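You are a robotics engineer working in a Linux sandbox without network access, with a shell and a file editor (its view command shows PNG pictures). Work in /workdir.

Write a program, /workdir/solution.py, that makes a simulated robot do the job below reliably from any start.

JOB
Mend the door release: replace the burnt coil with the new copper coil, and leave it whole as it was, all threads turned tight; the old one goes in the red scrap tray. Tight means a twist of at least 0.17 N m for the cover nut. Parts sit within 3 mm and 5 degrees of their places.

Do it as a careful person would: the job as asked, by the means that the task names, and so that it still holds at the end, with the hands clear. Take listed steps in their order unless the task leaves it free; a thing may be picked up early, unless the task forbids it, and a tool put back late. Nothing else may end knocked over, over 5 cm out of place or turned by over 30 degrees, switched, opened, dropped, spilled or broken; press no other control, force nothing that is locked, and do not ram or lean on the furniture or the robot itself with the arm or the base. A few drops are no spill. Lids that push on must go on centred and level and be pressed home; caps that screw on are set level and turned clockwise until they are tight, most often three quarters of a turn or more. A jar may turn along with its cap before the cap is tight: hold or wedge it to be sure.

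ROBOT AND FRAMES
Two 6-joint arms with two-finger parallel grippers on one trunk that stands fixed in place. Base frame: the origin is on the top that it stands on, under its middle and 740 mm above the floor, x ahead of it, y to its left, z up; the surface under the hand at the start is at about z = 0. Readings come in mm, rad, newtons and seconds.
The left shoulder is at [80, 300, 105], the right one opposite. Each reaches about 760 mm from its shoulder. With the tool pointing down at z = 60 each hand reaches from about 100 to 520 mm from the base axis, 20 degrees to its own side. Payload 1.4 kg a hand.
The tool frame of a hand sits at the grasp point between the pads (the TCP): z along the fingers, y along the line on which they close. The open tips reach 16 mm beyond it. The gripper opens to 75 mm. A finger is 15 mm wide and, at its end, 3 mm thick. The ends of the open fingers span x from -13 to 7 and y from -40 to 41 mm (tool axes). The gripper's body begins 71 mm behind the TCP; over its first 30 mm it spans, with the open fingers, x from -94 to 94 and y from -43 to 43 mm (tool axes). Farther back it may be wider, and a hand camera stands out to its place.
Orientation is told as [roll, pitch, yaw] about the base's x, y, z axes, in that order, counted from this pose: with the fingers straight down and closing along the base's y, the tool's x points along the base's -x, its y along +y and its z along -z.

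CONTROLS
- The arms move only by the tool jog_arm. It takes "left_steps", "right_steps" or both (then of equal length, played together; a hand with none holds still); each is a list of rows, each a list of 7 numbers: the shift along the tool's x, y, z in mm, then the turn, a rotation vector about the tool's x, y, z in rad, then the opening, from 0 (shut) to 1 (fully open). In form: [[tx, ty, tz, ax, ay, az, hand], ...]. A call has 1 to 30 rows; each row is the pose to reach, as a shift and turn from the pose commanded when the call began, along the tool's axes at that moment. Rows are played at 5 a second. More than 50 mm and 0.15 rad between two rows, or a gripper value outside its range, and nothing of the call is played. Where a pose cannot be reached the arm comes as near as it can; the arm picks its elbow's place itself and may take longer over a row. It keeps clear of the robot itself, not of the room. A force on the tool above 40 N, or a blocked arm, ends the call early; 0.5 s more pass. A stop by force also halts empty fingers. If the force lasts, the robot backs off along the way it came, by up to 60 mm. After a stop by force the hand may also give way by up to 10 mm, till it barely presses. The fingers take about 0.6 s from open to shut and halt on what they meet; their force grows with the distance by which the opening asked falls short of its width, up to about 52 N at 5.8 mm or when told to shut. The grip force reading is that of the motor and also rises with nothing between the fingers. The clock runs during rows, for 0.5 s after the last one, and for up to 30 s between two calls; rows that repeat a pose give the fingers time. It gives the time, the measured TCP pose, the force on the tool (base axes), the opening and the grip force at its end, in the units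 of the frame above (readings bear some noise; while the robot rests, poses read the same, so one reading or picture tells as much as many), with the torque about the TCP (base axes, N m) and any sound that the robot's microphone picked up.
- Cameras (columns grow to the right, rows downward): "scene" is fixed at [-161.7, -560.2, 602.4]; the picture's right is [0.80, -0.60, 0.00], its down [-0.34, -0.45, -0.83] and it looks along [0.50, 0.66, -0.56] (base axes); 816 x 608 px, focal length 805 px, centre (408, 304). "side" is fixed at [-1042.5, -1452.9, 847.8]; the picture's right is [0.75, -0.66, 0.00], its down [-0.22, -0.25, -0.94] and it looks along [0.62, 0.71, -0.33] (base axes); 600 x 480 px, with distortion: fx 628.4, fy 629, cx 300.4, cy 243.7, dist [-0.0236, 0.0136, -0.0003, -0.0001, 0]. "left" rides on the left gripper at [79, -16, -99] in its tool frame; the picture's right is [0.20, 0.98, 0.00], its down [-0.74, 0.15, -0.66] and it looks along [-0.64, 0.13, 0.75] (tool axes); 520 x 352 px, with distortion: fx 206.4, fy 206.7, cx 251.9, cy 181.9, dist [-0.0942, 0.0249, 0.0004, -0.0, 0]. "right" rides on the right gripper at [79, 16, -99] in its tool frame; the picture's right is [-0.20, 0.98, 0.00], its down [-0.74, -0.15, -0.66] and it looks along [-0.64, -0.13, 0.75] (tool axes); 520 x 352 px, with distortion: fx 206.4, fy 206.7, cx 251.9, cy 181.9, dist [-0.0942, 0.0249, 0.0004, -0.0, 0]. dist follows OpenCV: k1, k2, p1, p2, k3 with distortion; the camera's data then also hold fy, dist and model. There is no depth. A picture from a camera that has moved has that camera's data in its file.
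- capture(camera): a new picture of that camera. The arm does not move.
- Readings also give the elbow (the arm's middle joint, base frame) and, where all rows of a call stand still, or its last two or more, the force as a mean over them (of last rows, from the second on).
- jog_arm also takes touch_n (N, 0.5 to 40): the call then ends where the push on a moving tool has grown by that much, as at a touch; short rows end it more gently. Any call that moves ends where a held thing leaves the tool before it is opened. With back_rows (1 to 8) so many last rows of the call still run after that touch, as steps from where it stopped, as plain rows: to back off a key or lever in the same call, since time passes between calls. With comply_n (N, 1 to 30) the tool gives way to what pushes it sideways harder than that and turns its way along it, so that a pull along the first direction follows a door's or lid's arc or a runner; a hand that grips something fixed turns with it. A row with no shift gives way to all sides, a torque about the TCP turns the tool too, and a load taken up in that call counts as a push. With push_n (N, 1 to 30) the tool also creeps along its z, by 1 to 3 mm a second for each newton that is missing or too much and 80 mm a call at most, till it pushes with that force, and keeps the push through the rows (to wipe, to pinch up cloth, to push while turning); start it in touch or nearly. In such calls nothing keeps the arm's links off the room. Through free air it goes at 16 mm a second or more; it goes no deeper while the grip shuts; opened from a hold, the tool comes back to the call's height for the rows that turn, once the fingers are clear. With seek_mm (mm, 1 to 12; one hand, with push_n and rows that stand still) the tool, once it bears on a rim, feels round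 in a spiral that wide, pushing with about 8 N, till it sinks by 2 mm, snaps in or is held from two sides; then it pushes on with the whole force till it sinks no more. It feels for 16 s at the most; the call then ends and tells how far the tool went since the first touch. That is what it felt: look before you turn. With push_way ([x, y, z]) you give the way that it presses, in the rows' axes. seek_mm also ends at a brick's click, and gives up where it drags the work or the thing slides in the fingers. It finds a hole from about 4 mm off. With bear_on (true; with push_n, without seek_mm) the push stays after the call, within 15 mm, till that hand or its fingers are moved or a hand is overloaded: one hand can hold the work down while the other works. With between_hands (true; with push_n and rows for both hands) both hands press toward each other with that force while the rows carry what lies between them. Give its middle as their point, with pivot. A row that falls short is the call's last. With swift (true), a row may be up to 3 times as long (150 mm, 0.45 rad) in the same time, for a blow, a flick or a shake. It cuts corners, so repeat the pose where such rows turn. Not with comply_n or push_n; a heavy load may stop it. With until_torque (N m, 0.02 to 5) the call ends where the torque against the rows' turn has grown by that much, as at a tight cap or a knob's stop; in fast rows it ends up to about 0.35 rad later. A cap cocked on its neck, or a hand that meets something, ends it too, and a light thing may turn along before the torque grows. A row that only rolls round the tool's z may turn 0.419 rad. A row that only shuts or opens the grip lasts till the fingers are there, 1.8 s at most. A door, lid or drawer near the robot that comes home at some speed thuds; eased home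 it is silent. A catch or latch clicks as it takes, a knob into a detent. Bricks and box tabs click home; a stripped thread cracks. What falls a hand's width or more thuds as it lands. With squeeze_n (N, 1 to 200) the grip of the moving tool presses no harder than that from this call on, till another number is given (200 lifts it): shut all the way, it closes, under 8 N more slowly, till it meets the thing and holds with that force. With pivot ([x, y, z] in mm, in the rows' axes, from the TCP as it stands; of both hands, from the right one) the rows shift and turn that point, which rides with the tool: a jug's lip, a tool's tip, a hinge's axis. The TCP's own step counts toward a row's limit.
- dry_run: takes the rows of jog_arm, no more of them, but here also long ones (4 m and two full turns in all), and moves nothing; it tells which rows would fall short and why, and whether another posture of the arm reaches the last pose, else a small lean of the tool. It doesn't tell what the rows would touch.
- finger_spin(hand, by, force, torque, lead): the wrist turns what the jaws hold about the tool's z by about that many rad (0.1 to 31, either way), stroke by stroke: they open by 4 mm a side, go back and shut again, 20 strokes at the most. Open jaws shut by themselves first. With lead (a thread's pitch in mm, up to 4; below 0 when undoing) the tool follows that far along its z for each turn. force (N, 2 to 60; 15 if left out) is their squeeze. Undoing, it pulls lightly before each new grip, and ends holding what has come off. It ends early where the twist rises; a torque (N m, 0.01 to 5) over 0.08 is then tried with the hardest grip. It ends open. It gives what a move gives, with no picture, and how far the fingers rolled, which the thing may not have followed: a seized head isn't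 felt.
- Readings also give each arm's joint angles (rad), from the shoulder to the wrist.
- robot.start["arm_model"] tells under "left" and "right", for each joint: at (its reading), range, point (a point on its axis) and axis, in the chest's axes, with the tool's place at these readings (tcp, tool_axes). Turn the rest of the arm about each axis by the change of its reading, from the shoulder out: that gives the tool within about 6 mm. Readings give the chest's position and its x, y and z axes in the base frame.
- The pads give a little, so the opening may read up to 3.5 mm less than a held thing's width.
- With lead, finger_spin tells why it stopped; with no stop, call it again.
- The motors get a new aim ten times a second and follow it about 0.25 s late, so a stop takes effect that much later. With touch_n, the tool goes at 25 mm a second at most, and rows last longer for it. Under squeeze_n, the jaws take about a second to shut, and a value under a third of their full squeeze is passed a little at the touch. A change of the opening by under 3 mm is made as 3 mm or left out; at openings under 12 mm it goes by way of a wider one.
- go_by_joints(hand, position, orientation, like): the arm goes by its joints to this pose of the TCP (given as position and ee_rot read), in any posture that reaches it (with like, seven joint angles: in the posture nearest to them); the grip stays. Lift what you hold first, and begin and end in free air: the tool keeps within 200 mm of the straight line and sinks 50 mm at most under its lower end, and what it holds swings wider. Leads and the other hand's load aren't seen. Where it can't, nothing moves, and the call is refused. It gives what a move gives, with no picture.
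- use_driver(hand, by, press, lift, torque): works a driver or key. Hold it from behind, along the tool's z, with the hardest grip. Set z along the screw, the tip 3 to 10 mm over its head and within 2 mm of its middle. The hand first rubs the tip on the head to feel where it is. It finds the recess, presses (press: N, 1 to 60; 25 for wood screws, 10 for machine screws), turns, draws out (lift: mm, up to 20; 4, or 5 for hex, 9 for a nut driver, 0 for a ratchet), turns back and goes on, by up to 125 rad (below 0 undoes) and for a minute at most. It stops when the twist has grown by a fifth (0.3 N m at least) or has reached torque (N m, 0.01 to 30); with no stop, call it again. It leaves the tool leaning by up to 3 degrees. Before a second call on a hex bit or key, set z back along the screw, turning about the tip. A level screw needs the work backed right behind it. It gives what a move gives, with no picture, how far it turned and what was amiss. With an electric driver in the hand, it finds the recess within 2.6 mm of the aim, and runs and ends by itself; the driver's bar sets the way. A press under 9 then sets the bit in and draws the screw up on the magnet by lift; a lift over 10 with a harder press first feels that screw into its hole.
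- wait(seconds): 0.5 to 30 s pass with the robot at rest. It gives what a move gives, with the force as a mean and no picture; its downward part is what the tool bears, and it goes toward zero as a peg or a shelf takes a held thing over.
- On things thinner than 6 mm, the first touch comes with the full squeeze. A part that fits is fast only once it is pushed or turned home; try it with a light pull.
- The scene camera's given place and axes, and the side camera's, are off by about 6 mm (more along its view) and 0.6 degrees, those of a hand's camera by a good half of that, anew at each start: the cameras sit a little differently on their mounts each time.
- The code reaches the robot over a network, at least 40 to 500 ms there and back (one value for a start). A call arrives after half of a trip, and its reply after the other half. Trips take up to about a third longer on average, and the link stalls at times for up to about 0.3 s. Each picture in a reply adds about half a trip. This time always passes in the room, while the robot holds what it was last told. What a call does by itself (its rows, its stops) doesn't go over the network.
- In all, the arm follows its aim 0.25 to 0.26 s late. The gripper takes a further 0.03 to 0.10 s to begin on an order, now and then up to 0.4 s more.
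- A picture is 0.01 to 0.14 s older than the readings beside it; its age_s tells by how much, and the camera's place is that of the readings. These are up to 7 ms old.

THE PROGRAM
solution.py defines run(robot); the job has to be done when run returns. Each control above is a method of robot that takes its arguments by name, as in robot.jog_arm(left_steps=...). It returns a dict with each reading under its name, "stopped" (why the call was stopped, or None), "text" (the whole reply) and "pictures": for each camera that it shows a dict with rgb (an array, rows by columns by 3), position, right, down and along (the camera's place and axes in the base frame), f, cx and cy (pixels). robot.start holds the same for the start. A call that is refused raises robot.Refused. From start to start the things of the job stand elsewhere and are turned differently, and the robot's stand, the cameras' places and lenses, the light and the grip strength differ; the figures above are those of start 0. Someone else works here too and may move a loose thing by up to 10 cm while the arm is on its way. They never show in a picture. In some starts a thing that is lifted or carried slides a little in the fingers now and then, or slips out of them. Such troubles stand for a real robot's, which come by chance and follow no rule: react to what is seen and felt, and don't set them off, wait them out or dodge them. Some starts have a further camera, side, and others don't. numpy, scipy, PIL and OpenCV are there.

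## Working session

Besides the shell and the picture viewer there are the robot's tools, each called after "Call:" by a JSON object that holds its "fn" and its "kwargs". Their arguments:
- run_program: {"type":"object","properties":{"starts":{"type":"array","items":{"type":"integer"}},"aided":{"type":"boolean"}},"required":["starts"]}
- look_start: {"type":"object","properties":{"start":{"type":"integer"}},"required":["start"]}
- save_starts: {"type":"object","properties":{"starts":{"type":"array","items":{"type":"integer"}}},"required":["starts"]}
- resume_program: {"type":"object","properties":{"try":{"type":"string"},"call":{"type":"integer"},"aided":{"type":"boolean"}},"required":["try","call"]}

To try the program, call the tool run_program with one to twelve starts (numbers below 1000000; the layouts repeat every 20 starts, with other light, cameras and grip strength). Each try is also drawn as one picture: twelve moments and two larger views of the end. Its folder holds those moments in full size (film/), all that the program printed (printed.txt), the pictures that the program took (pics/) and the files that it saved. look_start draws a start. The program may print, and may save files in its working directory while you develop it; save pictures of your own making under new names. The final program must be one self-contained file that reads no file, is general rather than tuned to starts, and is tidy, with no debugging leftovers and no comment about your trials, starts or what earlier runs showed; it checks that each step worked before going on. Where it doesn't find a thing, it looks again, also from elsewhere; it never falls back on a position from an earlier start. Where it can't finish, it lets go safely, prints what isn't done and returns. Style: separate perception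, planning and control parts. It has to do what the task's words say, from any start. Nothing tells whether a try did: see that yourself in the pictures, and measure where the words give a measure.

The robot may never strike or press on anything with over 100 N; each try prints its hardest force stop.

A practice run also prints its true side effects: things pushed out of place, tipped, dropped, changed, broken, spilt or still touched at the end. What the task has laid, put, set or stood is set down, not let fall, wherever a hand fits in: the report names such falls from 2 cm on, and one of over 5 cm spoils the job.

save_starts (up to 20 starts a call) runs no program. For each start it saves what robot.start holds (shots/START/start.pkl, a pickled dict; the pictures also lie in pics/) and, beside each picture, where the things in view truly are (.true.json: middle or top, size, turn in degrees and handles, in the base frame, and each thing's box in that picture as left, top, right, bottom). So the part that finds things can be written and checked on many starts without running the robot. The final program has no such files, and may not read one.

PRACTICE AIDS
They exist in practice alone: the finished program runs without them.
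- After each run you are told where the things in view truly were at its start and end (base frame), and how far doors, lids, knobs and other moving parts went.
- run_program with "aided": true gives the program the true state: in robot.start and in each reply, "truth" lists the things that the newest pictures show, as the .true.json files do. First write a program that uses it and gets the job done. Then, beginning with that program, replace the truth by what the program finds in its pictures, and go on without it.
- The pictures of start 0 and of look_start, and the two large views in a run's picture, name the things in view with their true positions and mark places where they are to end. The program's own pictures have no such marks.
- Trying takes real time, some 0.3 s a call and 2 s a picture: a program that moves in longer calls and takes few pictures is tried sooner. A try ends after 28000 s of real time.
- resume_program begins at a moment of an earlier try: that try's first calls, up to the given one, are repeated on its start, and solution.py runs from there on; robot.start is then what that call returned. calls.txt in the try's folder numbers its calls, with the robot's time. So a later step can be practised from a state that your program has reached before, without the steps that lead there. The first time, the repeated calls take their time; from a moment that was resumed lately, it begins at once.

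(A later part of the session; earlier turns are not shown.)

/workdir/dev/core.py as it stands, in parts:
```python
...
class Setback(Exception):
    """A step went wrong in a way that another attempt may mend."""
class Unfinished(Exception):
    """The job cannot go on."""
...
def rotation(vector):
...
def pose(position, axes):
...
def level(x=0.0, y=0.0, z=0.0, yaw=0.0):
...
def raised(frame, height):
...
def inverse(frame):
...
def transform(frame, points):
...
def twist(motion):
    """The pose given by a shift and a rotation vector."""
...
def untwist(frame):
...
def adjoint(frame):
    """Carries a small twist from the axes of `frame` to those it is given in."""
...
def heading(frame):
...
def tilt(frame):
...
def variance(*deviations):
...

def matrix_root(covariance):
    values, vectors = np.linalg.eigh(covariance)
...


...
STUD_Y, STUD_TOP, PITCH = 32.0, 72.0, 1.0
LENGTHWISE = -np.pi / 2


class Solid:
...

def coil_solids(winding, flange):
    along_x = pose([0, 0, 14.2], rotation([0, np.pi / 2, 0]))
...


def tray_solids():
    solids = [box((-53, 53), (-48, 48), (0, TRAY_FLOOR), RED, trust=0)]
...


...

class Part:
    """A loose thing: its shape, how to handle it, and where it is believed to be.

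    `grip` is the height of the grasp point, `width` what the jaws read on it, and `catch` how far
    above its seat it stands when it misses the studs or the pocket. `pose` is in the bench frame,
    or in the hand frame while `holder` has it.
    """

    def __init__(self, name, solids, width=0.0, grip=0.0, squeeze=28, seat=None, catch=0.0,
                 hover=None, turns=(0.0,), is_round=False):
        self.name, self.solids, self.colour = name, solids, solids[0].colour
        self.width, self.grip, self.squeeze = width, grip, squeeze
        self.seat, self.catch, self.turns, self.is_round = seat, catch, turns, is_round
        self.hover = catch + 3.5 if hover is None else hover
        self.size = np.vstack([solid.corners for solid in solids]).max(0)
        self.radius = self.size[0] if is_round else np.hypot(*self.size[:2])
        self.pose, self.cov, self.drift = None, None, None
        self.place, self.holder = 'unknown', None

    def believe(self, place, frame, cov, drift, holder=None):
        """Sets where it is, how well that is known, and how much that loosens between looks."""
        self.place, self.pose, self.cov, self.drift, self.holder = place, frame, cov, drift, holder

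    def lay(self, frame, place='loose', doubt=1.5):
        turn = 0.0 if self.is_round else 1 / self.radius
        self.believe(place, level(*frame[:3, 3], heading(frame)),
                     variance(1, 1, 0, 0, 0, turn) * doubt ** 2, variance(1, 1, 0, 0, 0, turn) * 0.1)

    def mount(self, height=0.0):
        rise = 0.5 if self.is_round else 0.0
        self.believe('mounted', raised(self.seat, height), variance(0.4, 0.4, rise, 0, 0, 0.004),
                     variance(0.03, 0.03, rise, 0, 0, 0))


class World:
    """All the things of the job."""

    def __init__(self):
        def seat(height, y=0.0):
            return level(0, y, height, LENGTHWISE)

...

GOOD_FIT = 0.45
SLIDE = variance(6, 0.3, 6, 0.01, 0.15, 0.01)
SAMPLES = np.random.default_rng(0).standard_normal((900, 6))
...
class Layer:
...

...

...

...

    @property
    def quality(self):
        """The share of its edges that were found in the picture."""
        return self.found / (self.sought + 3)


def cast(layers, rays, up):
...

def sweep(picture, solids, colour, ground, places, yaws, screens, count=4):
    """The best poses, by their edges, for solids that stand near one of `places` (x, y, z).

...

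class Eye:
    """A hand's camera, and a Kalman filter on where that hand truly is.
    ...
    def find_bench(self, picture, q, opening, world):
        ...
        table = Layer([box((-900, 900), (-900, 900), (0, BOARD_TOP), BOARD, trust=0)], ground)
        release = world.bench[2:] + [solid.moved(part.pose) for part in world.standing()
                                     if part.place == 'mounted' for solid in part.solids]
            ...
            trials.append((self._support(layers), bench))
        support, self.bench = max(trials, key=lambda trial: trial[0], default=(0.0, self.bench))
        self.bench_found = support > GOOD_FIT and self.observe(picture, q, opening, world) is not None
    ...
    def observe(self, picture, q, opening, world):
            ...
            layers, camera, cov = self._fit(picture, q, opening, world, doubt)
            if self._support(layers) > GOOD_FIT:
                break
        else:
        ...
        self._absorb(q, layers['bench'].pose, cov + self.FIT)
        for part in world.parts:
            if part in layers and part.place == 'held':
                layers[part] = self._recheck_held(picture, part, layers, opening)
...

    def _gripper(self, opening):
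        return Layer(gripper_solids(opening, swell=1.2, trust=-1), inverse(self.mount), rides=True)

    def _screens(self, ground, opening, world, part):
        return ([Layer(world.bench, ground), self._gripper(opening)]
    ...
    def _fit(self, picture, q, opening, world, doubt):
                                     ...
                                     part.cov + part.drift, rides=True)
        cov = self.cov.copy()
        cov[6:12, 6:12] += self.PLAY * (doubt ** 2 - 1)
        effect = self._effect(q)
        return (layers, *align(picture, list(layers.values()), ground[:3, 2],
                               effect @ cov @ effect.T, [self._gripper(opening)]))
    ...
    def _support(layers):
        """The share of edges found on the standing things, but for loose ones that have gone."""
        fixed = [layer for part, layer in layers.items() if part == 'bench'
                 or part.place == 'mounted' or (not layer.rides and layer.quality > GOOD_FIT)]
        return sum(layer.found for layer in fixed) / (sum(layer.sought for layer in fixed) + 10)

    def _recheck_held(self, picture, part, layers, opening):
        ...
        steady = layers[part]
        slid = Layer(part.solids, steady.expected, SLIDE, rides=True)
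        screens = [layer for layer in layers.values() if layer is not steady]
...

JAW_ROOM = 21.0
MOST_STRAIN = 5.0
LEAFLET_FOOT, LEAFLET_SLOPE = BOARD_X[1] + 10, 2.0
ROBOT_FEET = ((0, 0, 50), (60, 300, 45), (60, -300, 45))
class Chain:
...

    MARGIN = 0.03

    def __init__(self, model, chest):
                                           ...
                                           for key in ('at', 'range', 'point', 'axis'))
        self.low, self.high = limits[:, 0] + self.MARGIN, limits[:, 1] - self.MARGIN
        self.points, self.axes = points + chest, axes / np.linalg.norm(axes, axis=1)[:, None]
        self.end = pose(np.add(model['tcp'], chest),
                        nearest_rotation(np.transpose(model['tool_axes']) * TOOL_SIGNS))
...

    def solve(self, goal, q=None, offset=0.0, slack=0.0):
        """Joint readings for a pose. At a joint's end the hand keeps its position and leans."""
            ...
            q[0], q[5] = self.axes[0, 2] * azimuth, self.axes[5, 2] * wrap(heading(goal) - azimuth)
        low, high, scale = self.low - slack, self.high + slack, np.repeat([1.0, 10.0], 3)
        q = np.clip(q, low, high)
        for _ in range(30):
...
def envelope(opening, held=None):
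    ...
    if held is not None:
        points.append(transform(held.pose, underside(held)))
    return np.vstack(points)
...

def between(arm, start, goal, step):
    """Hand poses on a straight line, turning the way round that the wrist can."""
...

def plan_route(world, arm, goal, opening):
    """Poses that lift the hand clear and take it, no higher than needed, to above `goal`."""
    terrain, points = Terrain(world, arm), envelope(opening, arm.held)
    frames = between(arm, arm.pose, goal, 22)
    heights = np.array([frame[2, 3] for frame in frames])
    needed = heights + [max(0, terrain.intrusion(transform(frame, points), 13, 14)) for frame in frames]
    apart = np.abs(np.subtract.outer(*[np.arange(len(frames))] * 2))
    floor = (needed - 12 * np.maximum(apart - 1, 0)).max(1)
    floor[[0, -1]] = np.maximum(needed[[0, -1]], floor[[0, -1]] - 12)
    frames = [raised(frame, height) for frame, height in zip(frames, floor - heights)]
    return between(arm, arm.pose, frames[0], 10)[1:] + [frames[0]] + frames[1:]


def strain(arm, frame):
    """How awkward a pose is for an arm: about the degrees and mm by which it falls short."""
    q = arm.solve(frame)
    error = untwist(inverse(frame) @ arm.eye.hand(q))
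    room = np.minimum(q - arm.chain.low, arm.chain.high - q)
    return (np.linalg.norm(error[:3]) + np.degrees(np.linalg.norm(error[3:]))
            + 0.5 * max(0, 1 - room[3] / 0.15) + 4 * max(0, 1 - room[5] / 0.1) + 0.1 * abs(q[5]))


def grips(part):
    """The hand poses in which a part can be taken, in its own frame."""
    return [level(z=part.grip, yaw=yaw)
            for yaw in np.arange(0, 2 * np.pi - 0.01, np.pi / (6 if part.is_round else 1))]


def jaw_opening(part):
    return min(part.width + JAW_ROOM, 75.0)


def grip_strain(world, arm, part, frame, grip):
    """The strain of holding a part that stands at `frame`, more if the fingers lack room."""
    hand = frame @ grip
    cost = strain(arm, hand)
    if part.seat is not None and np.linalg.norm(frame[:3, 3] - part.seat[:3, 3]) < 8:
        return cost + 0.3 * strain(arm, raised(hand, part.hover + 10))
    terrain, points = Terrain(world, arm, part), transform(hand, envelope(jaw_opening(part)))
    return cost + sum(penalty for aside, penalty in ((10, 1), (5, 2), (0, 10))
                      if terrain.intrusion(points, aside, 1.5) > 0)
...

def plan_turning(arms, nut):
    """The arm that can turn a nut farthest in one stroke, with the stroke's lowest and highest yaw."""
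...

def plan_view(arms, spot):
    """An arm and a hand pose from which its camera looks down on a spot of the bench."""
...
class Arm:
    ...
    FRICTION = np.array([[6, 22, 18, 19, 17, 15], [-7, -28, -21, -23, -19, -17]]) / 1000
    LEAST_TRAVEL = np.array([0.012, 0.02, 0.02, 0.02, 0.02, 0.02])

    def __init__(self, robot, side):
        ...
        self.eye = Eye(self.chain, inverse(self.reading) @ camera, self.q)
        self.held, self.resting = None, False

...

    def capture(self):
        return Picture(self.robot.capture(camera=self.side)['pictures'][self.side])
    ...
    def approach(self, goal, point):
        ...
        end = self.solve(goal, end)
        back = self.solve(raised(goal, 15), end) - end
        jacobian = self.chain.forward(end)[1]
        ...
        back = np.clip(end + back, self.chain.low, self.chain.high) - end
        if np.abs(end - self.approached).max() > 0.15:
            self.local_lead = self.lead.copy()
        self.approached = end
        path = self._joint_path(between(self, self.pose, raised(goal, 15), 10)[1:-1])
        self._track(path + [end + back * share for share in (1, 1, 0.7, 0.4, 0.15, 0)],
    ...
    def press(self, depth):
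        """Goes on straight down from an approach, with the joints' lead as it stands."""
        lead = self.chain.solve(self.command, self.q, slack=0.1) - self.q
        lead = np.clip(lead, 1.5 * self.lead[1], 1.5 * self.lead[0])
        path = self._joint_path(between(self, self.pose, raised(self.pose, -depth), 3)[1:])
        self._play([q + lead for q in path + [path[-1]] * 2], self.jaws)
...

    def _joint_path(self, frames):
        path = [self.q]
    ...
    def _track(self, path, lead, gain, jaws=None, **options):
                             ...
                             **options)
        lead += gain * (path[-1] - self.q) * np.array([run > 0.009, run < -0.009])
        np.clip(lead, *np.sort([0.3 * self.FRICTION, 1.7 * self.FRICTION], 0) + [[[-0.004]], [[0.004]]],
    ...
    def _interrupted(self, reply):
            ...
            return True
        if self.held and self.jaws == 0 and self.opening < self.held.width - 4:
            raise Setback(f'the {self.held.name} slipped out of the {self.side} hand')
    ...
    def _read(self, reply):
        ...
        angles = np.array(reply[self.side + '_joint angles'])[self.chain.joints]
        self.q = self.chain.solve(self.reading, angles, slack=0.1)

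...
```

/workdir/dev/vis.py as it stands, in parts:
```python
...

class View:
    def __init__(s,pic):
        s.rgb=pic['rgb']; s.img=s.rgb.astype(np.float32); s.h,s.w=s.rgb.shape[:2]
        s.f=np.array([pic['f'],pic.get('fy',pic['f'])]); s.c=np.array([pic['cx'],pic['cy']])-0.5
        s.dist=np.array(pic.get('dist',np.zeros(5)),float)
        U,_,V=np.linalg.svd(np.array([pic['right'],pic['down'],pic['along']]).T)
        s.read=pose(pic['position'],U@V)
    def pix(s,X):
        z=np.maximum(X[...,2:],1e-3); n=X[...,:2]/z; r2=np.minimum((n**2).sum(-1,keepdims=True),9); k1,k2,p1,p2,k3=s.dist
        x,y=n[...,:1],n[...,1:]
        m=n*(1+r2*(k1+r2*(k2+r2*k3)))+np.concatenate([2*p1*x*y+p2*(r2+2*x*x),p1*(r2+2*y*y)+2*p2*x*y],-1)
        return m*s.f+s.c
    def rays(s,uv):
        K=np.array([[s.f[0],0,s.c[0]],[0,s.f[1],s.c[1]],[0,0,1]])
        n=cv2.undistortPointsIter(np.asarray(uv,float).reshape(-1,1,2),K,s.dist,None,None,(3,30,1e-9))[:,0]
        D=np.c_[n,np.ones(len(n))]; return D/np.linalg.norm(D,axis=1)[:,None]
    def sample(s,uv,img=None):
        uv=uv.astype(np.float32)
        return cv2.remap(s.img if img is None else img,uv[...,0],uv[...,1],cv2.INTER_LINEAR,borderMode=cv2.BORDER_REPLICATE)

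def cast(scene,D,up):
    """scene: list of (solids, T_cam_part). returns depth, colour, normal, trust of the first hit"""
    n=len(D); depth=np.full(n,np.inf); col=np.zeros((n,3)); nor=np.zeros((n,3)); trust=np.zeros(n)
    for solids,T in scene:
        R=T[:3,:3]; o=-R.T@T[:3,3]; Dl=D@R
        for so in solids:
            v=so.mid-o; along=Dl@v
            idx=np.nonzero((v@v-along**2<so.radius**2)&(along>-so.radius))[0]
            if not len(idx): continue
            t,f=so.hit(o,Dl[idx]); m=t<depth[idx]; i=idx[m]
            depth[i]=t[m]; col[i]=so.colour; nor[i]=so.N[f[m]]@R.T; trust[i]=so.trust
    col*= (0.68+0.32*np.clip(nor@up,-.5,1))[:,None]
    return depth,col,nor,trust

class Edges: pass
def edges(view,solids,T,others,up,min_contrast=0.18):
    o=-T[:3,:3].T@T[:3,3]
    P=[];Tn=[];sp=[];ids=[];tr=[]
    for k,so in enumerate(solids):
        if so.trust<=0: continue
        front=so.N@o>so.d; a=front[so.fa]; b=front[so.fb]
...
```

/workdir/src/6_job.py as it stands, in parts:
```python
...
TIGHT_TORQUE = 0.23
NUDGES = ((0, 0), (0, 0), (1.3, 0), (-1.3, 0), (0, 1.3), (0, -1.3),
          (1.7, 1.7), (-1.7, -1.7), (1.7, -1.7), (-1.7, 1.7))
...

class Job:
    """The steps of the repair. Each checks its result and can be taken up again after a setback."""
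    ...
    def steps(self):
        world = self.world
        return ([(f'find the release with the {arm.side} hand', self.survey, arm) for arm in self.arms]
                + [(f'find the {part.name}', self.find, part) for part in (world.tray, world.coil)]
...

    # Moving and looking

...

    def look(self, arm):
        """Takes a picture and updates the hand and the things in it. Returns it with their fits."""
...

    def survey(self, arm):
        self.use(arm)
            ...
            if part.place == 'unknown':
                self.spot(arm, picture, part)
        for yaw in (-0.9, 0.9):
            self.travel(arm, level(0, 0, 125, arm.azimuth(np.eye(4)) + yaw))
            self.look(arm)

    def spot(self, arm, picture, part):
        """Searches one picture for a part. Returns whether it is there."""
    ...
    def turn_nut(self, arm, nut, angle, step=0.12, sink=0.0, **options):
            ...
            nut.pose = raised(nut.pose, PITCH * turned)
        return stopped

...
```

```bash
cd /workdir && cp -r src dev/src_024 && cp dev/core.py dev/core024.py && cat build.sh && python3 - <<'E'
import re
def sub(path,a,b,count=1):
    s=open(path).read(); assert a in s,(path,a); open(path,'w').write(s.replace(a,b,count))
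def between(path,a,b,new):
    s=open(path).read(); i=s.index(a); j=s.index(b,i) if b else len(s); open(path,'w').write(s[:i]+new+s[j:])
G,T,P,L,C,J=['src/%s.py'%n for n in '1_geometry 2_things 3_perception 4_planning 5_control 6_job'.split()]

sub(G,'''def matrix_root(''','''def in_axes(frame, covariance):
    """The covariance of a twist, told along the axes of `frame`."""
    turn = np.kron(np.eye(2), frame[:3, :3].T)
    return turn @ covariance @ turn.T


def matrix_root(''')

between(T,'def coil_solids','def tray_solids','''def coil_solids(winding, bobbin):
    along_x = pose([0, 0, 14.2], rotation([0, np.pi / 2, 0]))
    return [cylinder(0, 0, 12.9, (-14.2, 14.2), winding, frame=along_x),
            box((-14.2, 14.2), (-12.9, 12.9), (0, 2), bobbin),
            *(box((14.2 * s, 18.15 * s), (-12.9, 12.9), (0, 27), bobbin) for s in (-1, 1))]


''')
sub(T,'''LENGTHWISE = -np.pi / 2
''','''LENGTHWISE = -np.pi / 2
UPRIGHT, ON_SIDE, ON_END, UPSIDE_DOWN = (0, 0, 0), (np.pi / 2, 0, 0), (0, np.pi / 2, 0), (np.pi, 0, 0)
''')
between(T,'class Part:',None,'''class Part:
    """A loose thing: its shape, how to handle it, and where it is believed to be.

    `rests` are the ways it can lie, `grip` is the height of the grasp point, and `catch` how far
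    above its seat it stands when it misses the studs or the pocket. `pose` is in the bench frame,
    or in the hand frame while `holder` has it.
    """

    def __init__(self, name, solids, rests=(UPRIGHT,), grip=0.0, squeeze=28, seat=None, catch=0.0,
                 hover=None, turns=(0.0,), is_round=False):
        self.name, self.solids, self.rests = name, solids, rests
        self.grip, self.squeeze = grip, squeeze
        self.seat, self.catch, self.turns, self.is_round = seat, catch, turns, is_round
        self.hover = catch + 3.5 if hover is None else hover
        self.extent = np.ptp(np.vstack([solid.corners for solid in solids]), axis=0)
        self.middle = np.array([0, 0, self.extent[2] / 2])
        footprint = grid(*(spaced(-half, half, 9) for half in self.extent[:2] / 2))
        self.outline = np.vstack([np.c_[footprint, np.full(len(footprint), height)]
                                  for height in (0, self.extent[2])])
        self.pose, self.cov, self.drift = None, None, None
        self.place, self.holder = 'unknown', None

    @property
    def centre(self):
        return transform(self.pose, self.middle)

    def width(self, grip):
        """Its width between the jaws of a hand at `grip` in its own frame."""
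        return self.extent[np.abs(grip[:3, 1]).argmax()]

    def attitudes(self, rests):
        """Its poses, at all headings, when it rests at the origin in one of these ways."""
        frames = []
        for rest in rests:
            axes = rotation(rest)
            spans, flat = np.abs(axes) @ self.extent, abs(axes[2, 2]) > 0.5
            yaws = spaced(0, np.pi if flat else 2 * np.pi, 12 / np.hypot(*spans[:2]))[1:]
            frames += [level(z=spans[2] / 2, yaw=yaw) @ pose(-axes @ self.middle, axes)
                       for yaw in ([0.0] if flat and self.is_round else yaws)]
        return frames

    def looseness(self, free):
        """The covariance of its points being a mm off, either sliding on its foot or `free`."""
        levers = np.sqrt(self.extent @ self.extent - self.extent ** 2) / 2
        turns = np.array([free, free, not self.is_round]) / levers
        about_middle = adjoint(level(*self.middle))
        return about_middle @ variance(1, 1, free, *turns) @ about_middle.T

    def believe(self, place, frame, cov, drift, holder=None):
        """Sets where it is, how well that is known, and how much that loosens between looks."""
        self.place, self.pose, self.cov, self.drift, self.holder = place, frame, cov, drift, holder

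    def lay(self, frame, doubt=1.5, flat=True):
        """Notes it as lying loose, either `flat` on its foot or any way."""
        if flat:
            frame = level(*frame[:3, 3], heading(frame))
        looseness = self.looseness(not flat)
        self.believe('loose', frame, looseness * doubt ** 2, looseness * 0.1)

    def lose(self, frame):
        self.believe('unknown', frame, None, None)

    def mount(self, height=0.0):
        rise = 0.5 if self.is_round else 0.0
        self.believe('mounted', raised(self.seat, height), variance(0.4, 0.4, rise, 0, 0, 0.004),
                     variance(0.03, 0.03, rise, 0, 0, 0))


class World:
    """All the things of the job."""

    def __init__(self):
        def seat(height, y=0.0):
            return level(0, y, height, LENGTHWISE)

        def nut(y):
            solids = [cylinder(0, 0, 11.8, (5.3, 14.5), BLACK), cylinder(0, 0, 7.4, (0, 5.3), BLACK)]
            return Part('cover nut', solids, (UPRIGHT, ON_SIDE, UPSIDE_DOWN), 19.5, 200, seat(62, y),
                        10, turns=(0.0, np.pi / 2, np.pi), is_round=True)

        def coil(name, winding, bobbin, rests):
            return Part(name, coil_solids(winding, bobbin), rests, 28, seat=seat(20), catch=7.5,
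                        turns=(0.0, np.pi))

        any_way = (UPRIGHT, ON_SIDE, ON_END, UPSIDE_DOWN)
        self.bench = bench_solids()
        self.nuts = [nut(STUD_Y), nut(-STUD_Y)]
        self.cover = Part('cover', [box((-54, 54), (-27, 27), (0, 42), CREAM)] + holes(3.8, 42),
                          any_way, 32, seat=seat(20), catch=14, hover=31)
        self.bar = Part('retainer bar', [box((-41, 41), (-8, 8), (0, 9), BLUE)] + holes(3.6, 9),
                        (UPRIGHT, ON_SIDE), 18.5, seat=seat(48), catch=24)
        self.burnt = coil('burnt coil', (40, 36, 34), BROWN, (UPRIGHT, ON_END))
        self.coil = coil('new coil', COPPER, WHITE, any_way)
        self.tray = Part('scrap tray', tray_solids())
        self.parts = self.nuts + [self.cover, self.bar, self.burnt, self.coil, self.tray]
        for part in self.nuts + [self.cover, self.bar, self.burnt]:
            part.mount()

    def standing(self, *besides):
        """The parts whose place on the bench is known."""
        return [part for part in self.parts if part.place in ('mounted', 'loose') and part not in besides]

    def held(self):
        return [part for part in self.parts if part.place == 'held']

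    def in_tray(self, part):
        return part.place == self.tray.place == 'loose' and bool(
            (np.abs(transform(inverse(self.tray.pose), part.centre)) < (44, 39, 26)).all())
''')

between(P,'def sweep(','class Eye:','''class View:
    """A picture in which a thing made of `solids` is sought; the first of them gives its colour.

    `ground` is the frame of its poses in the camera's, and `screens` are the layers of all else.
    """

    SHIFTS = np.c_[grid(*[np.arange(-21, 22, 3.0)] * 2), np.zeros(225)]

    def __init__(self, picture, ground, solids, screens):
        self.picture, self.ground, self.solids, self.screens = picture, ground, solids, screens
        body = solids[0]
        self.mask = colour_mask(picture, body.colour)
        self.core = body.middle + 0.6 * (body.corners[::1 + len(body.corners) // 12] - body.middle)

    def tint(self, frame, shifts):
        """How well the picture's colour bears out the thing at `frame`, for each shift of it."""
        points = transform(self.ground, transform(frame, self.core) + shifts[:, None])
        pixels = np.clip(np.rint(self.picture.pixels(points)), 0, self.picture.size - 1).astype(int)
        share = (self.mask[pixels[..., 1], pixels[..., 0]] & self.picture.shows(points)).mean(1)
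        return np.minimum(share / 0.45, 1)

    def sweep(self, places, attitudes, count):
        """The best poses, by edges and colour, in one of `attitudes` near one of `places`."""
        results = []
        for place, attitude in itertools.product(places, attitudes):
            frame = level(*place) @ attitude
            tint = self.tint(frame, self.SHIFTS)
            if tint.max() < 0.7:
                continue
            layer = Layer(self.solids, self.ground @ frame)
            edges = Edges(self.picture, layer, [layer] + self.screens, self.ground[:3, 2])
            if edges.weight.sum() < 5:
                continue
            thin, shifts = slice(None, None, 1 + len(edges) // 120), self.SHIFTS[tint >= 0.7]
            points = transform(self.ground, transform(frame, edges.points[thin]) + shifts[:, None])
            score = edges.score(self.picture, self.picture.pixels(points), 1.5, thin)
            score *= tint[tint >= 0.7] / (edges.weight[thin].sum() + 3)
            results.append((score.max(), level(*shifts[score.argmax()]) @ frame))
        return [frame for _, frame in sorted(results, key=lambda result: -result[0])[:count]]

    def fit(self, frame, cov):
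        """Fits the thing near `frame`. Returns its pose, that pose's covariance and its merit."""
        layer = Layer(self.solids, self.ground @ frame, cov)
        align(self.picture, [layer], self.ground[:3, 2], screens=self.screens)
        frame = frame @ twist(layer.offset)
        return frame, layer.fitted_cov, layer.quality * self.tint(frame, np.zeros((1, 3)))[0]


def locate_upright(view, part, places):
    """The pose of a part that stands on its foot near one of `places`, or None."""
    fits = [view.fit(frame, part.looseness(False) * 6)
            for frame in view.sweep(places, part.attitudes([UPRIGHT]), 4)]
    frame, _, merit = max(fits, key=lambda fit: fit[2], default=(None, None, 0.0))
    return frame if merit > SURE_FIT else None


def locate(views, part, places, guesses=()):
    """The pose of a part that lies in any way near one of `places`, by all `views`, and its merit."""
    looseness, results = part.looseness(True), []
    for rest in part.rests:
        for frame in [*views[0].sweep(places, part.attitudes([rest]), 4), *guesses]:
            for doubt in (6.0, 3.0):
                cov = looseness * doubt ** 2
                for view in views:
                    frame, cov, _ = view.fit(frame, cov)
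                    cov = 3 * cov + 0.5 * looseness
            merit = np.mean([view.fit(frame, 0.1 * looseness)[2] for view in views])
            results.append((frame, merit - 0.02 * tilt(frame)))
        guesses = ()
    return max(results, key=lambda result: result[1], default=(None, 0.0))


''')
sub(P,"GOOD_FIT = 0.45\n","POOR_FIT, GOOD_FIT, SURE_FIT = 0.25, 0.45, 0.55\n")
between(P,'        release = world.bench[2:]','        support, self.bench','''        release = [solid.moved(part.pose) for part in world.standing() if part.place == 'mounted'
                   for solid in part.solids] + world.bench[2:]
        view = View(picture, ground, release, [table, self._gripper(opening)])
        places = np.c_[grid(np.arange(160, 470, 42), np.arange(-252, 260, 42)), np.zeros(104)]
        trials = []
        for bench in view.sweep(places, [level(yaw=yaw) for yaw in spaced(-0.28, 0.28, 0.07)], 5):
            self.bench = bench
            found, sought = self._support(self._fit(picture, q, opening, world, 1.0)[0])
            trials.append((found / (sought + 10), bench))
''')
sub(P,'''            if self._support(layers) > GOOD_FIT:
                break''','''            found, sought = self._support(layers)
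            if found >= GOOD_FIT * (sought - 10):
                break''')
between(P,'        for part in world.parts:\n            if part in layers and part.place','    def _gripper','''        for part in world.held():
            layers[part] = self._recheck_held(picture, part, layers, opening)
        for part in world.standing() + world.held():
            if layers[part].quality > GOOD_FIT:
                part.pose = part.pose @ twist(layers[part].offset)
                part.cov = layers[part].fitted_cov
        return layers

    def view(self, picture, q, opening, world, part):
        """Makes ready to seek a part in a picture that has been observed."""
        ground = inverse(self.hand(q) @ self.mount)
        screens = [layer for other, layer in self._layers(ground, world).items() if other is not part]
        return View(picture, ground, part.solids, screens + [self._gripper(opening)])

''')
between(P,'    def _screens','        cov = self.cov.copy()','''    def _layers(self, ground, world):
        layers = {'bench': Layer(world.bench, ground)}
        for part in world.standing():
            layers[part] = Layer(part.solids, ground @ part.pose, part.cov + part.drift)
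        for part in world.held():
            layers[part] = Layer(part.solids, inverse(self.mount) @ part.pose, part.cov + part.drift,
                                 rides=True)
        return layers

    def _fit(self, picture, q, opening, world, doubt):
        layers = self._layers(inverse(self.hand(q) @ self.mount), world)
''')
sub(P,'''list(layers.values()), ground[:3, 2],''','''list(layers.values()), layers['bench'].pose[:3, 2],''')
sub(P,'''"""The share of edges found on the standing things, but for loose ones that have gone."""''','''"""The edges found and sought on the standing things, but for loose ones that have gone."""''')
sub(P,'''sum(layer.found for layer in fixed) / (sum(layer.sought for layer in fixed) + 10)''','''sum(layer.found for layer in fixed), sum(layer.sought for layer in fixed)''')
sub(P,"steady.expected, SLIDE, rides=True)","steady.expected, in_axes(part.pose, SLIDE), rides=True)")

# planning
sub(L,'''JAW_ROOM = 21.0
MOST_STRAIN = 5.0
''','''JAW_ROOM, TIGHT_JAW_ROOM = 21.0, 10.0
MOST_STRAIN = 5.0
WORK_ZONE = (level(y=-30), np.array([36.0, 94.0]))
LOOKOUTS = ((-30, 220), (70, 220), (-30, 0), (70, 0), (-30, -220), (70, -220))
''')
sub(L,"    MARGIN = 0.03\n","    MARGIN, LEAST_ELBOW = 0.03, 0.55\n")
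sub(L,"limits[:, 1] - self.MARGIN\n","limits[:, 1] - self.MARGIN\n        self.low[2] = self.LEAST_ELBOW\n")
sub(L,'''    def solve(self, goal, q=None''','''    def limits(self, offset):
        """The range of readings within which joints that are off by `offset` stay free."""
        return self.low - np.minimum(offset, 0), self.high - np.maximum(offset, 0)

    def solve(self, goal, q=None''')
sub(L,"        low, high, scale = self.low - slack, self.high + slack, np.repeat([1.0, 10.0], 3)\n",
"        low, high = self.limits(offset) + np.array([[-slack], [slack]])\n        scale = np.repeat([1.0, 10.0], 3)\n")
between(L,'        points.append(transform(held.pose, underside','def between(','''        points.append(transform(held.pose, held.outline))
    return np.vstack(points)


class Terrain:
    """The heights of all that a hand has to keep above."""

    def __init__(self, world, arm, *besides):
        shapes = [(np.eye(4), [solid.corners for solid in world.bench])]
        for part in world.standing(*besides):
            into = inverse(level(*part.pose[:2, 3], 0, heading(part.pose)))
            shapes.append((into, [transform(into @ part.pose, solid.corners) for solid in part.solids]))
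        self.blocks = [(into, np.array([corners.min(0) for corners in bodies]),
                        np.array([corners.max(0) for corners in bodies])) for into, bodies in shapes]
        feet = np.array(ROBOT_FEET, float)
        self.blocks.append((arm.eye.bench, feet - feet[:, 2:],
                            np.c_[feet[:, :2] + feet[:, 2:], np.full(len(feet), 130)]))

    def tops(self, points, aside):
        """For each point, the height of every block that comes within `aside` of it, else -inf."""
        columns = []
        for into, low, high in self.blocks:
            local = transform(into, points)[:, None, :2]
            over = ((local > low[:, :2] - aside) & (local < high[:, :2] + aside)).all(2)
            columns.append(np.where(over, high[:, 2], -np.inf))
        return np.hstack(columns)

    def intrusion(self, points, aside, above):
        """How far the points have to rise to keep these gaps to everything."""
        leaflet = (points[:, 0] + aside - LEAFLET_FOOT) * LEAFLET_SLOPE
        return (np.maximum(self.tops(points, aside).max(1) + above, leaflet) - points[:, 2]).max()


''')
between(L,'def plan_route','def plan_turning','''def plan_route(world, arm, goal, opening):
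    """Poses that draw the hand clear and take it, no higher than needed, to just short of `goal`."""
    terrain, points = Terrain(world, arm), envelope(opening, arm.held)

    def shortfall(frame):
        return max(0, terrain.intrusion(transform(frame, points), 13, 14))

    start, goal = (arm.backed(frame, min(shortfall(frame), 45)) for frame in (arm.pose, goal))
    frames = between(arm, start, goal, 22)
    heights = np.array([frame[2, 3] for frame in frames])
    needed = heights + [shortfall(frame) for frame in frames]
    apart = np.abs(np.subtract.outer(*[np.arange(len(frames))] * 2))
    floor = (needed - 18 * np.maximum(apart - 1, 0)).max(1)
    floor[[0, -1]] = np.maximum(needed[[0, -1]], floor[[0, -1]] - 12)
    frames = [raised(frame, height) for frame, height in zip(frames, floor - heights)]
    return between(arm, arm.pose, start, 10)[1:] + between(arm, start, frames[0], 10)[1:] + frames


def strain(arm, frame):
    """How awkward a pose is for an arm: about the degrees and mm by which it falls short."""
    q = arm.solve(frame)
    error = untwist(inverse(frame) @ arm.eye.hand(q))
    low, high = arm.chain.limits(arm.eye.offset)
    crowding = np.maximum(0, 1 - np.minimum(q - low, high - q) / [0.1, 0.1, 0.3, 0.15, 0.1, 0.1])
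    return (np.linalg.norm(error[:3]) + np.degrees(np.linalg.norm(error[3:]))
            + crowding @ [1, 1, 3, 0.5, 1, 4] + 0.1 * abs(q[5]))


def grips(part):
    """The hand poses, in its own frame, in which a part has to be held to be fitted."""
    return [level(z=part.grip, yaw=yaw)
            for yaw in np.arange(0, 2 * np.pi - 0.01, np.pi / (6 if part.is_round else 1))]


def rescue_grips(part):
    """The hand poses, in its own frame, in which a part can be taken up however it lies."""
    up = part.pose[2, :3]
    if part.is_round:
        angles = np.arctan2(up[1], up[0]) + np.arange(6) * np.pi / 6
        axes = np.c_[np.cos(angles), np.sin(angles), np.zeros(6)]
    else:
        axes = np.eye(3)[part.extent < 60]
    frames = []
    for y, lean in itertools.product([*axes, *-axes], (0, -0.3, 0.3, -0.6, 0.6)):
        if abs(y @ up) < 0.72:
            z = rotation(lean * y) @ (up - (y @ up) * y) / np.sqrt(1 - (y @ up) ** 2)
            frames.append(pose(part.middle + 13 * z, np.c_[np.cross(y, z), y, z]))
    return frames


def righting(held):
    """The hand's lean that brings a part, held at this pose, as near upright as there is room for."""
    axis = np.cross([0, 0, 1], held[:3, 2]) + [0, 1e-6, 0]
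    axis /= np.linalg.norm(axis)
    return pose(np.zeros(3), rotation(-axis * min(tilt(held), 0.62 + 0.28 * abs(axis[0]))))


def well_held(part):
    return (tilt(part.pose) < 0.07 and abs(part.pose[1, 1]) > 0.9 and abs(part.pose[0, 3]) < 7
            and abs(part.pose[2, 3] + part.grip) < 5)


def overlaps(points, frame, half):
    return (np.abs(transform(inverse(frame), points)[:, :2]) < half).all(1).any()


def in_the_way(part):
    """Whether a part lies on the release or hard by it."""
    return (part.place == 'loose' and part.seat is not None
            and overlaps(transform(part.pose, part.outline), WORK_ZONE[0], WORK_ZONE[1] + 8))


def grip_strain(world, arm, part, frame, grip, room=JAW_ROOM):
    """The strain of holding a part that lies at `frame`, more if the fingers lack room."""
    hand = frame @ grip
    cost = strain(arm, hand)
    if (part.seat is not None and np.linalg.norm(frame[:3, 3] - part.seat[:3, 3]) < 8
            and tilt(hand) < 0.2):
        return cost + 0.3 * strain(arm, raised(hand, part.hover + 10))
    terrain = Terrain(world, arm, part)
    points = transform(hand, envelope(min(part.width(grip) + room, 75)))
    return cost + sum(penalty for aside, penalty in ((10, 1), (4, 2), (0, 12))
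                      if terrain.intrusion(points, aside, 1.0) > 0)


def plan_pick(world, arms, part, targets=()):
    """The best (strain, arm, grip, opening) for taking a part, on to one of `targets` if given."""
    choices = [(grip, 0.0) for grip in grips(part) if tilt(part.pose) < 0.6]
    if part.place == 'loose':
        choices += [(grip, MOST_STRAIN + 1 + tilt(grip) + tilt(part.pose @ grip)
                     + 8 * tilt(righting(inverse(grip)) @ inverse(grip))) for grip in rescue_grips(part)]
    best = (np.inf,)
    for (grip, extra), arm, room in itertools.product(choices, arms, (JAW_ROOM, TIGHT_JAW_ROOM)):
        cost = extra + 0.4 * arm.resting + 3.5 * (room < JAW_ROOM)
        if cost < best[0]:
            cost += grip_strain(world, arm, part, part.pose, grip, room)
            if targets and not extra:
                kept = level(z=part.grip) if part.is_round else grip
                cost += min(grip_strain(world, arm, part, target, kept) for target in targets)
            if cost < best[0]:
                best = cost, arm, grip, min(part.width(grip) + room, 75)
    return best


def plan_parking(world, arm, part, takers=()):
    """A free place on the board near the hand for the held part, which `takers` can reach too."""
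    here, grip = transform(arm.pose, part.centre)[:2], inverse(part.pose)
    lying = level(yaw=heading(arm.pose)) @ righting(part.pose) @ part.pose
    lying[:3, 3] -= transform(lying, part.middle)
    lying = raised(lying, -transform(lying, part.outline)[:, 2].min())
    board = np.transpose([BOARD_X, BOARD_Y]) + [[8], [-8]]
    keep_out = [(WORK_ZONE[0], WORK_ZONE[1] + 22)]
    keep_out += [(level(*other.centre, heading(other.pose)),
                  (other.extent[:2] if tilt(other.pose) < 0.3 else other.extent.max()) / 2
                  + (48 if other is world.coil else 22))
                 for other in world.standing() if other.place == 'loose']
    spots = grid(spaced(*BOARD_X, 12), spaced(*BOARD_Y, 12))
    choices = [(np.linalg.norm(spot - here) / 120 + abs(turn), spot, turn)
               for spot in spots for turn in np.arange(-3, 5) * np.pi / 4]
    best = (np.inf, None)
    for cost, spot, turn in sorted(choices, key=lambda choice: choice[0]):
        if cost > best[0]:
            break
        frame = level(*spot, BOARD_TOP, turn) @ lying
        points = transform(frame, part.outline)
        if (((points[:, :2] < board[0]) | (points[:, :2] > board[1])).any()
                or any(overlaps(points, *zone) for zone in keep_out)):
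            continue
        cost += grip_strain(world, arm, part, frame, grip)
        if takers and cost < best[0] and tilt(frame) < 0.1:
            cost += min(grip_strain(world, taker, part, frame, other)
                        for taker in takers for other in grips(part))
        best = min(best, (cost, frame), key=lambda option: option[0])
    if best[1] is None:
        raise Unfinished(f'there is no room to put the {part.name} down')
    return best[1]


''')
between(L,'def plan_view',None,'''def plan_lookouts(part):
    """The spots above which to look for a part, nearest to where it was last seen first."""
    if part.pose is None:
        return np.array(LOOKOUTS, float)
    last = part.centre[:2]
    return [last, *sorted(np.array(LOOKOUTS, float), key=lambda spot: np.linalg.norm(spot - last))]


def plan_view(arms, point, yaws=(0, -0.8, 0.8, -1.6, 1.6)):
    """An arm and a hand pose at `point` from which its camera looks down on the bench below."""
    options = [(arm, level(*point, yaw)) for arm in arms for yaw in yaws]
    return min(options, key=lambda option: strain(*option) + 3 * abs(heading(option[1]))
               + 0.03 * np.linalg.norm(option[0].shoulder[:2] - point[:2]))


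def search_places(around, reach, terrain=None):
    """Where a thing may rest near a spot: on the board or the mat, and on all of a `terrain`."""
    spots = grid(np.arange(BOARD_X[0] - 62, BOARD_X[1] + 30, 42),
                 np.arange(BOARD_Y[0] - 20, BOARD_Y[1] + 60, 42))
    spots = spots[np.linalg.norm(spots - around[:2], axis=1) < reach]
    on_board = ((spots > (BOARD_X[0], BOARD_Y[0])) & (spots < (BOARD_X[1], BOARD_Y[1]))).all(1)
    places = np.c_[spots, np.where(on_board, BOARD_TOP, 0.0)]
    if terrain is None:
        return places
    return np.vstack([places, *([*place[:2], height]
                                for place, tops in zip(places, terrain.tops(places, 25))
                                for height in np.unique(12 * np.round((tops - 8) / 12) + 8)
                                if BOARD_TOP < height < STUD_TOP)])
''')

# control
sub(C,"self.held, self.resting = None, False","self.held, self.grasp, self.resting = None, 0.0, False")
sub(C,'''    def capture(self):''','''    def backed(self, frame, distance):
        """A pose drawn back along the fingers, or straight up if they hold a part."""
        return raised(frame, distance) if self.held else frame @ level(z=distance)

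    def capture(self):''')
between(C,'        back = self.solve(raised(goal, 15)','        if np.abs(end - self.approached)','''        start = self.backed(goal, 15)
        back = self.solve(start, end) - end
        jacobian = self.chain.forward(end)[1]
        offsetting = np.array([1, 0, 0, 0, -np.sign(jacobian[:3, 0] @ jacobian[:3, 4]), 1])
        back = np.sign(back + 0.008 * offsetting) * np.maximum(np.abs(back), self.LEAST_TRAVEL)
        back = np.clip(end + back, *self.chain.limits(self.eye.offset)) - end
''')
sub(C,"self.pose, raised(goal, 15), 10)","self.pose, start, 10)")
sub(C,'''        lead = self.chain.solve(self.command, self.q, slack=0.1) - self.q
        lead = np.clip(lead, 1.5 * self.lead[1], 1.5 * self.lead[0])
''','''        lead = self.chain.solve(self.command, self.q, slack=self.SLACK) - self.q
        lead = np.clip(lead, self.FRICTION[1] - self.SPREAD, self.FRICTION[0] + self.SPREAD)
''')
sub(C,"    LEAST_TRAVEL = np","    SPREAD = np.array([0.01, 0.02, 0.02, 0.018, 0.018, 0.035])\n    SLACK = 0.4\n    LEAST_TRAVEL = np")
between(C,'        lead += gain','        return stopped','''        miss = np.clip(path[-1] - self.q, -0.02, 0.02)
        lead += gain * miss * np.array([run > 0.009, run < -0.009])
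        np.clip(lead, self.FRICTION - self.SPREAD, self.FRICTION + self.SPREAD, out=lead)
''')
sub(C,"        if self.held and self.jaws == 0 and self.opening < self.held.width - 4:","        if self.has_dropped:")
sub(C,'''    @property
    def shoulder''','''    @property
    def has_dropped(self):
        return self.held is not None and self.jaws == 0 and self.opening < self.grasp - 3

    @property
    def shoulder''')
sub(C,"self.reading, angles, slack=0.1)","self.reading, angles, slack=self.SLACK)")
sub(C,'''    def _joint_path''','''    def let_go(self):
        self.held = None
        self.set_jaws(min(self.opening + JAW_ROOM, 75))

    def _joint_path''')

between(J,'NUDGES =','class Job:','''

''')
between(J,'        return ([(f\'find the release','    # Moving and looking','''        scrap = ('put the burnt coil in the scrap tray', self.scrap, world.burnt)
        return [*((f'find the release with the {arm.side} hand', self.survey, arm) for arm in self.arms),
                *((f'find the {part.name}', self.find, part) for part in (world.tray, world.coil)),
                *(('take a cover nut off', self.remove_nut, nut) for nut in world.nuts),
                *((f'take the {part.name} off', self.set_aside, part)
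                  for part in (world.cover, world.bar)),
                scrap,
                *((f'fit the {part.name}', self.install, part)
                  for part in (world.coil, world.bar, world.cover)),
                *(('screw a cover nut on tight', self.fasten_nut, nut) for nut in world.nuts),
                ('see that the burnt coil is still in the tray', *scrap[1:])]

    def persist(self, step, subject, attempts=10):
        for attempt in range(attempts):
            try:
                if attempt:
                    self.recover()
                    self.tidy()
                return step(subject)
            except Setback as setback:
                print(f'Trying again: {setback}.')
        raise Unfinished('it went wrong too often')

    def recover(self):
        """Writes off a part that has left the hand, and lifts the hand clear."""
        arm = self.active
        if arm.has_dropped:
            arm.held.lose(arm.pose @ arm.held.pose)
            arm.held = None
        if not arm.held and arm.jaws == 0:
            arm.let_go()
        self.travel(arm, arm.pose)

    def tidy(self):
        """Empties the hands, finds what has gone astray and clears it off the release."""
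        for part in self.world.held():
            self.park(part)
        for part in self.world.parts:
            if part.pose is not None:
                self.find(part)
        for part in self.world.parts:
            if in_the_way(part):
                self.set_aside(part)

''')
between(J,'    def look(self, arm)','    def survey','''    def look(self, arm, *wanted):
        """Takes a picture and updates the hand and the things in it. Returns it with their fits.

        A loose part that has moved, or a `wanted` one that is not to be seen, is a setback.
        """
        picture = arm.capture()
        layers = arm.eye.observe(picture, arm.q, arm.opening, self.world)
        if layers is None:
            raise Setback(f'the {arm.side} hand does not make out the bench')
        for part in self.world.standing():
            layer, before = layers[part], part.centre
            least = GOOD_FIT if part in wanted else POOR_FIT * (layer.sought > 20)
            if part.place == 'loose' and layer.quality < least:
                if part in wanted:
                    part.lose(part.pose)
                else:
                    self.spot(arm, picture, part, before, 150)
                if part.place == 'unknown' or np.linalg.norm(part.centre - before) > 6:
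                    raise Setback(f'the {part.name} is not where it was')
        return picture, layers

    def look_from(self, arm, frame, *wanted):
        self.use(arm)
        self.travel(arm, frame, 75)
        return self.look(arm, *wanted)[0]

''')
sub(J,"self.spot(arm, picture, part)\n        for yaw","self.spot(arm, picture, part, np.zeros(2), np.inf)\n        for yaw")
sub(J,'''            self.travel(arm, level(0, 0, 125, arm.azimuth(np.eye(4)) + yaw))
            self.look(arm)
''','''            self.look_from(arm, level(0, 0, 125, arm.azimuth(np.eye(4)) + yaw))
''')
between(J,'    def spot(','    # Nuts','''    def view(self, arm, picture, part):
        return arm.eye.view(picture, arm.q, arm.opening, self.world, part)

    def spot(self, arm, picture, part, around, reach):
        """Searches one picture for a part that stands on its foot."""
        frame = locate_upright(self.view(arm, picture, part), part, search_places(around, reach))
        if frame is not None:
            part.lay(part.same_way_round(frame), doubt=3)

    def find(self, part):
        """Looks from one place after another for a part whose whereabouts are unknown."""
        if part.place != 'unknown':
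            return
        for spot in plan_lookouts(part):
            arm, frame = plan_view(self.arms, (*spot, 135))
            picture = self.look_from(arm, frame)
            if part.pose is None or part is self.world.tray:
                self.spot(arm, picture, part, spot, np.inf)
            else:
                self.seek_fallen(arm, self.view(arm, picture, part), part, spot)
            if part.place != 'unknown':
                return
        raise Unfinished(f'the {part.name} is nowhere to be seen')

    def seek_fallen(self, arm, far, part, spot):
        """Searches a view for a part that may lie in any way, and looks again from near by."""
        terrain, last = Terrain(self.world, arm, part), part.pose
        frame, merit = locate([far], part, search_places(spot, 150, terrain))
        if merit < GOOD_FIT:
            return
        part.lay(frame, doubt=4, flat=False)
        centre, yaw = part.centre, heading(arm.pose)
        try:
            arm, closer = plan_view(self.arms, centre + [0, 0, 60], (yaw - 1, yaw + 1))
            near = self.view(arm, self.look_from(arm, closer), part)
        finally:
            part.lose(last)
        frame, merit = locate([near, far], part, search_places(centre, 40, terrain), [frame])
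        if merit > SURE_FIT:
            flat = tilt(frame) < 0.12 and abs(frame[2, 3] - BOARD_TOP) < 3
            frame = raised(frame, (BOARD_TOP - frame[2, 3]) * flat)
            part.lay(part.same_way_round(frame), flat=flat)

    def settle(self, arm, part, goal, points, tolerance):
        """Approaches `goal()` till the pictures show the hand's `points` where they belong."""
        for attempt in range(8):
            arm.approach(goal(), points().mean(0))
            self.look(arm, part)
            miss = transform(arm.pose, points()) - transform(goal(), points())
            if (np.linalg.norm(miss[:, :2], axis=1).max() < tolerance + 0.22 * attempt
                    and abs(miss[:, 2].mean()) < 2.2 + 0.2 * attempt):
                return
        raise Setback(f'the {arm.side} hand does not settle at the {part.name}')

    # Taking and placing

    def pick(self, part, arm, grip, opening):
        self.use(arm)
        self.travel(arm, part.pose @ grip, opening)
        self.look(arm, part)
        pads = np.array([[-20.0, 0, 0], [20.0, 0, 0]])
        self.settle(arm, part, lambda: part.pose @ grip, lambda: pads, 2.0)
        self.shut(arm, part)
        self.take_over(arm, part, inverse(arm.pose) @ part.pose)
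        self.travel(arm, arm.pose)
        self.look(arm)

    @staticmethod
    def shut(arm, part):
        arm.set_jaws(0, part.squeeze)
        arm.grasp = arm.opening
        if not -4 < arm.opening - part.width(inverse(part.pose) @ arm.pose) < 3:
            if part.place == 'loose':
                part.lose(part.pose)
            raise Setback(f'the jaws do not have the {part.name} squarely')

    @staticmethod
    def take_over(arm, part, frame):
        """Notes a part as held at about `frame`; the jaws have centred and squared it."""
        if part.is_round:
            frame = frame @ level(yaw=np.arctan2(-frame[1, 0], frame[1, 1]))
        across = np.abs(frame[1, :3]).argmax()
        face = frame[:3, across] * np.sign(frame[1, across])
        axes = rotation(np.cross(face, [0, 1, 0])) @ frame[:3, :3]
        frame = pose(transform(frame, part.middle) * [1, 0, 1] - axes @ part.middle, axes)
        part.believe('held', frame, in_axes(frame, variance(1.5, 0.4, 0.8, 0.012, 0.02, 0.012)),
                     in_axes(frame, variance(0.3, 0.05, 0.2, 0.002, 0.005, 0.002)), arm)
        arm.held = part

    def fetch(self, part, targets, arms=None):
        """Gets a part into a hand that can take it to one of `targets()`, setting it down on the way
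        to right it or to change hands if need be. Returns that arm and the best target."""
        arms = arms or self.arms
        for _ in range(7):
            self.find(part)
            cost, *choice = plan_pick(self.world, arms, part, targets())
            if cost > MOST_STRAIN:
                _, *choice = plan_pick(self.world, self.arms, part)
            self.pick(part, *choice)
            arm = part.holder
            cost, target = min(((grip_strain(self.world, arm, part, target, inverse(part.pose)), target)
                                for target in targets()), key=lambda option: option[0])
            if arm in arms and cost < MOST_STRAIN and well_held(part):
                return arm, target
            handing_over = well_held(part) and cost >= MOST_STRAIN
            self.park(part, [other for other in arms if other is not arm or not handing_over])
        raise Unfinished(f'neither hand can take the {part.name} to its place')

    def park(self, part, takers=()):
        arm = part.holder
        target = plan_parking(self.world, arm, part, takers)
        self.travel(arm, target @ inverse(part.pose))
        self.look(arm)
        self.put_down(arm, part, target)

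    def put_down(self, arm, part, target):
        """Lowers the held part till it touches at `target`, lets go and sees where it is.

        If the target is tilted, the part tips over on to its next face."""
        arm.line(raised(target, 8) @ inverse(part.pose))
        arm.press(13)
        self.look(arm)
        frame, flat = arm.pose @ part.pose, tilt(target) < 0.1
        part.lay(raised(frame, target[2, 3] - frame[2, 3]), flat=flat)
        arm.let_go()
        self.travel(arm, arm.pose)
        if flat:
            self.look(arm, part)
        else:
            part.lose(part.pose)
            self.find(part)

    def insert(self, arm, part, target):
        """Brings the held part over its seat and pushes till it has passed the studs' ends or the
        pocket's rim, feeling about if it does not."""
        reach = min(part.extent[0] / 2, STUD_Y) * (not part.is_round)
        keys = np.array([[-reach, 0, 0], [reach, 0, 0]]) + [0, 0, 38.0 * (part is self.world.cover)]
        self.travel(arm, raised(target, part.hover) @ inverse(part.pose))
        self.look(arm)
        for radius in (2.2, 3.0, 3.0, 4.0):
            if not well_held(part):
                raise Setback(f'the {part.name} has slid in the fingers')
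            self.settle(arm, part, lambda: raised(target, part.hover) @ inverse(part.pose),
                        lambda: transform(part.pose, keys), 0.9)
            arm.press(self.height(arm, part) - part.catch + 7)
            self.look(arm)
            if self.height(arm, part) > part.catch - 2:
                arm.rub(raised(target, part.catch - 5) @ inverse(part.pose), radius)
                self.look(arm)
            if self.height(arm, part) < part.catch - 2:
                return
        raise Setback(f'the {part.name} does not go in')

    @staticmethod
    def height(arm, part):
        """How far above its seat the held part is."""
        return (arm.pose @ part.pose)[2, 3] - part.seat[2, 3]

    # Steps

    def set_aside(self, part):
        if part.place == 'mounted' or in_the_way(part):
            self.pick(part, *plan_pick(self.world, self.arms, part)[1:])
            self.park(part)

    def scrap(self, part):
        tray = self.world.tray
        if self.world.in_tray(part):
            self.look_from(*plan_view(self.arms, tray.centre + [0, 0, 60]), tray, part)
        else:
            arm, target = self.fetch(part, lambda: [tray.pose @ level(z=TRAY_FLOOR, yaw=yaw)
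                                                    for yaw in np.arange(4) * np.pi / 2])
            inside = inverse(tray.pose) @ target
            self.travel(arm, target @ inverse(part.pose))
            self.look(arm, tray)
            self.put_down(arm, part, tray.pose @ inside)
        if not self.world.in_tray(part):
            raise Setback('the burnt coil is not in the tray')

    def install(self, part):
        arm, target = self.fetch(part, lambda: [part.seat @ level(yaw=turn) for turn in part.turns])
        self.insert(arm, part, target)
        for extra in (5, 10, 16):
            arm.press(self.height(arm, part) + extra)
            self.look(arm)
            if self.height(arm, part) < 2:
                break
        least = SURE_FIT if self.height(arm, part) < 3 else 0.7
        part.mount()
        arm.let_go()
        self.travel(arm, arm.pose)
        if self.look(arm)[1][part].quality < least:
            part.lose(part.pose)
            raise Setback(f'the {part.name} is not down on its seat')

''')
E
grep -n "# Nuts" src/6_job.py
```

```text
#!/bin/bash
cd /workdir; cat src/[1-6]_*.py > dev/core.py; python -c "import sys; sys.path.insert(0,'dev'); import core"
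327:    # Nuts
```

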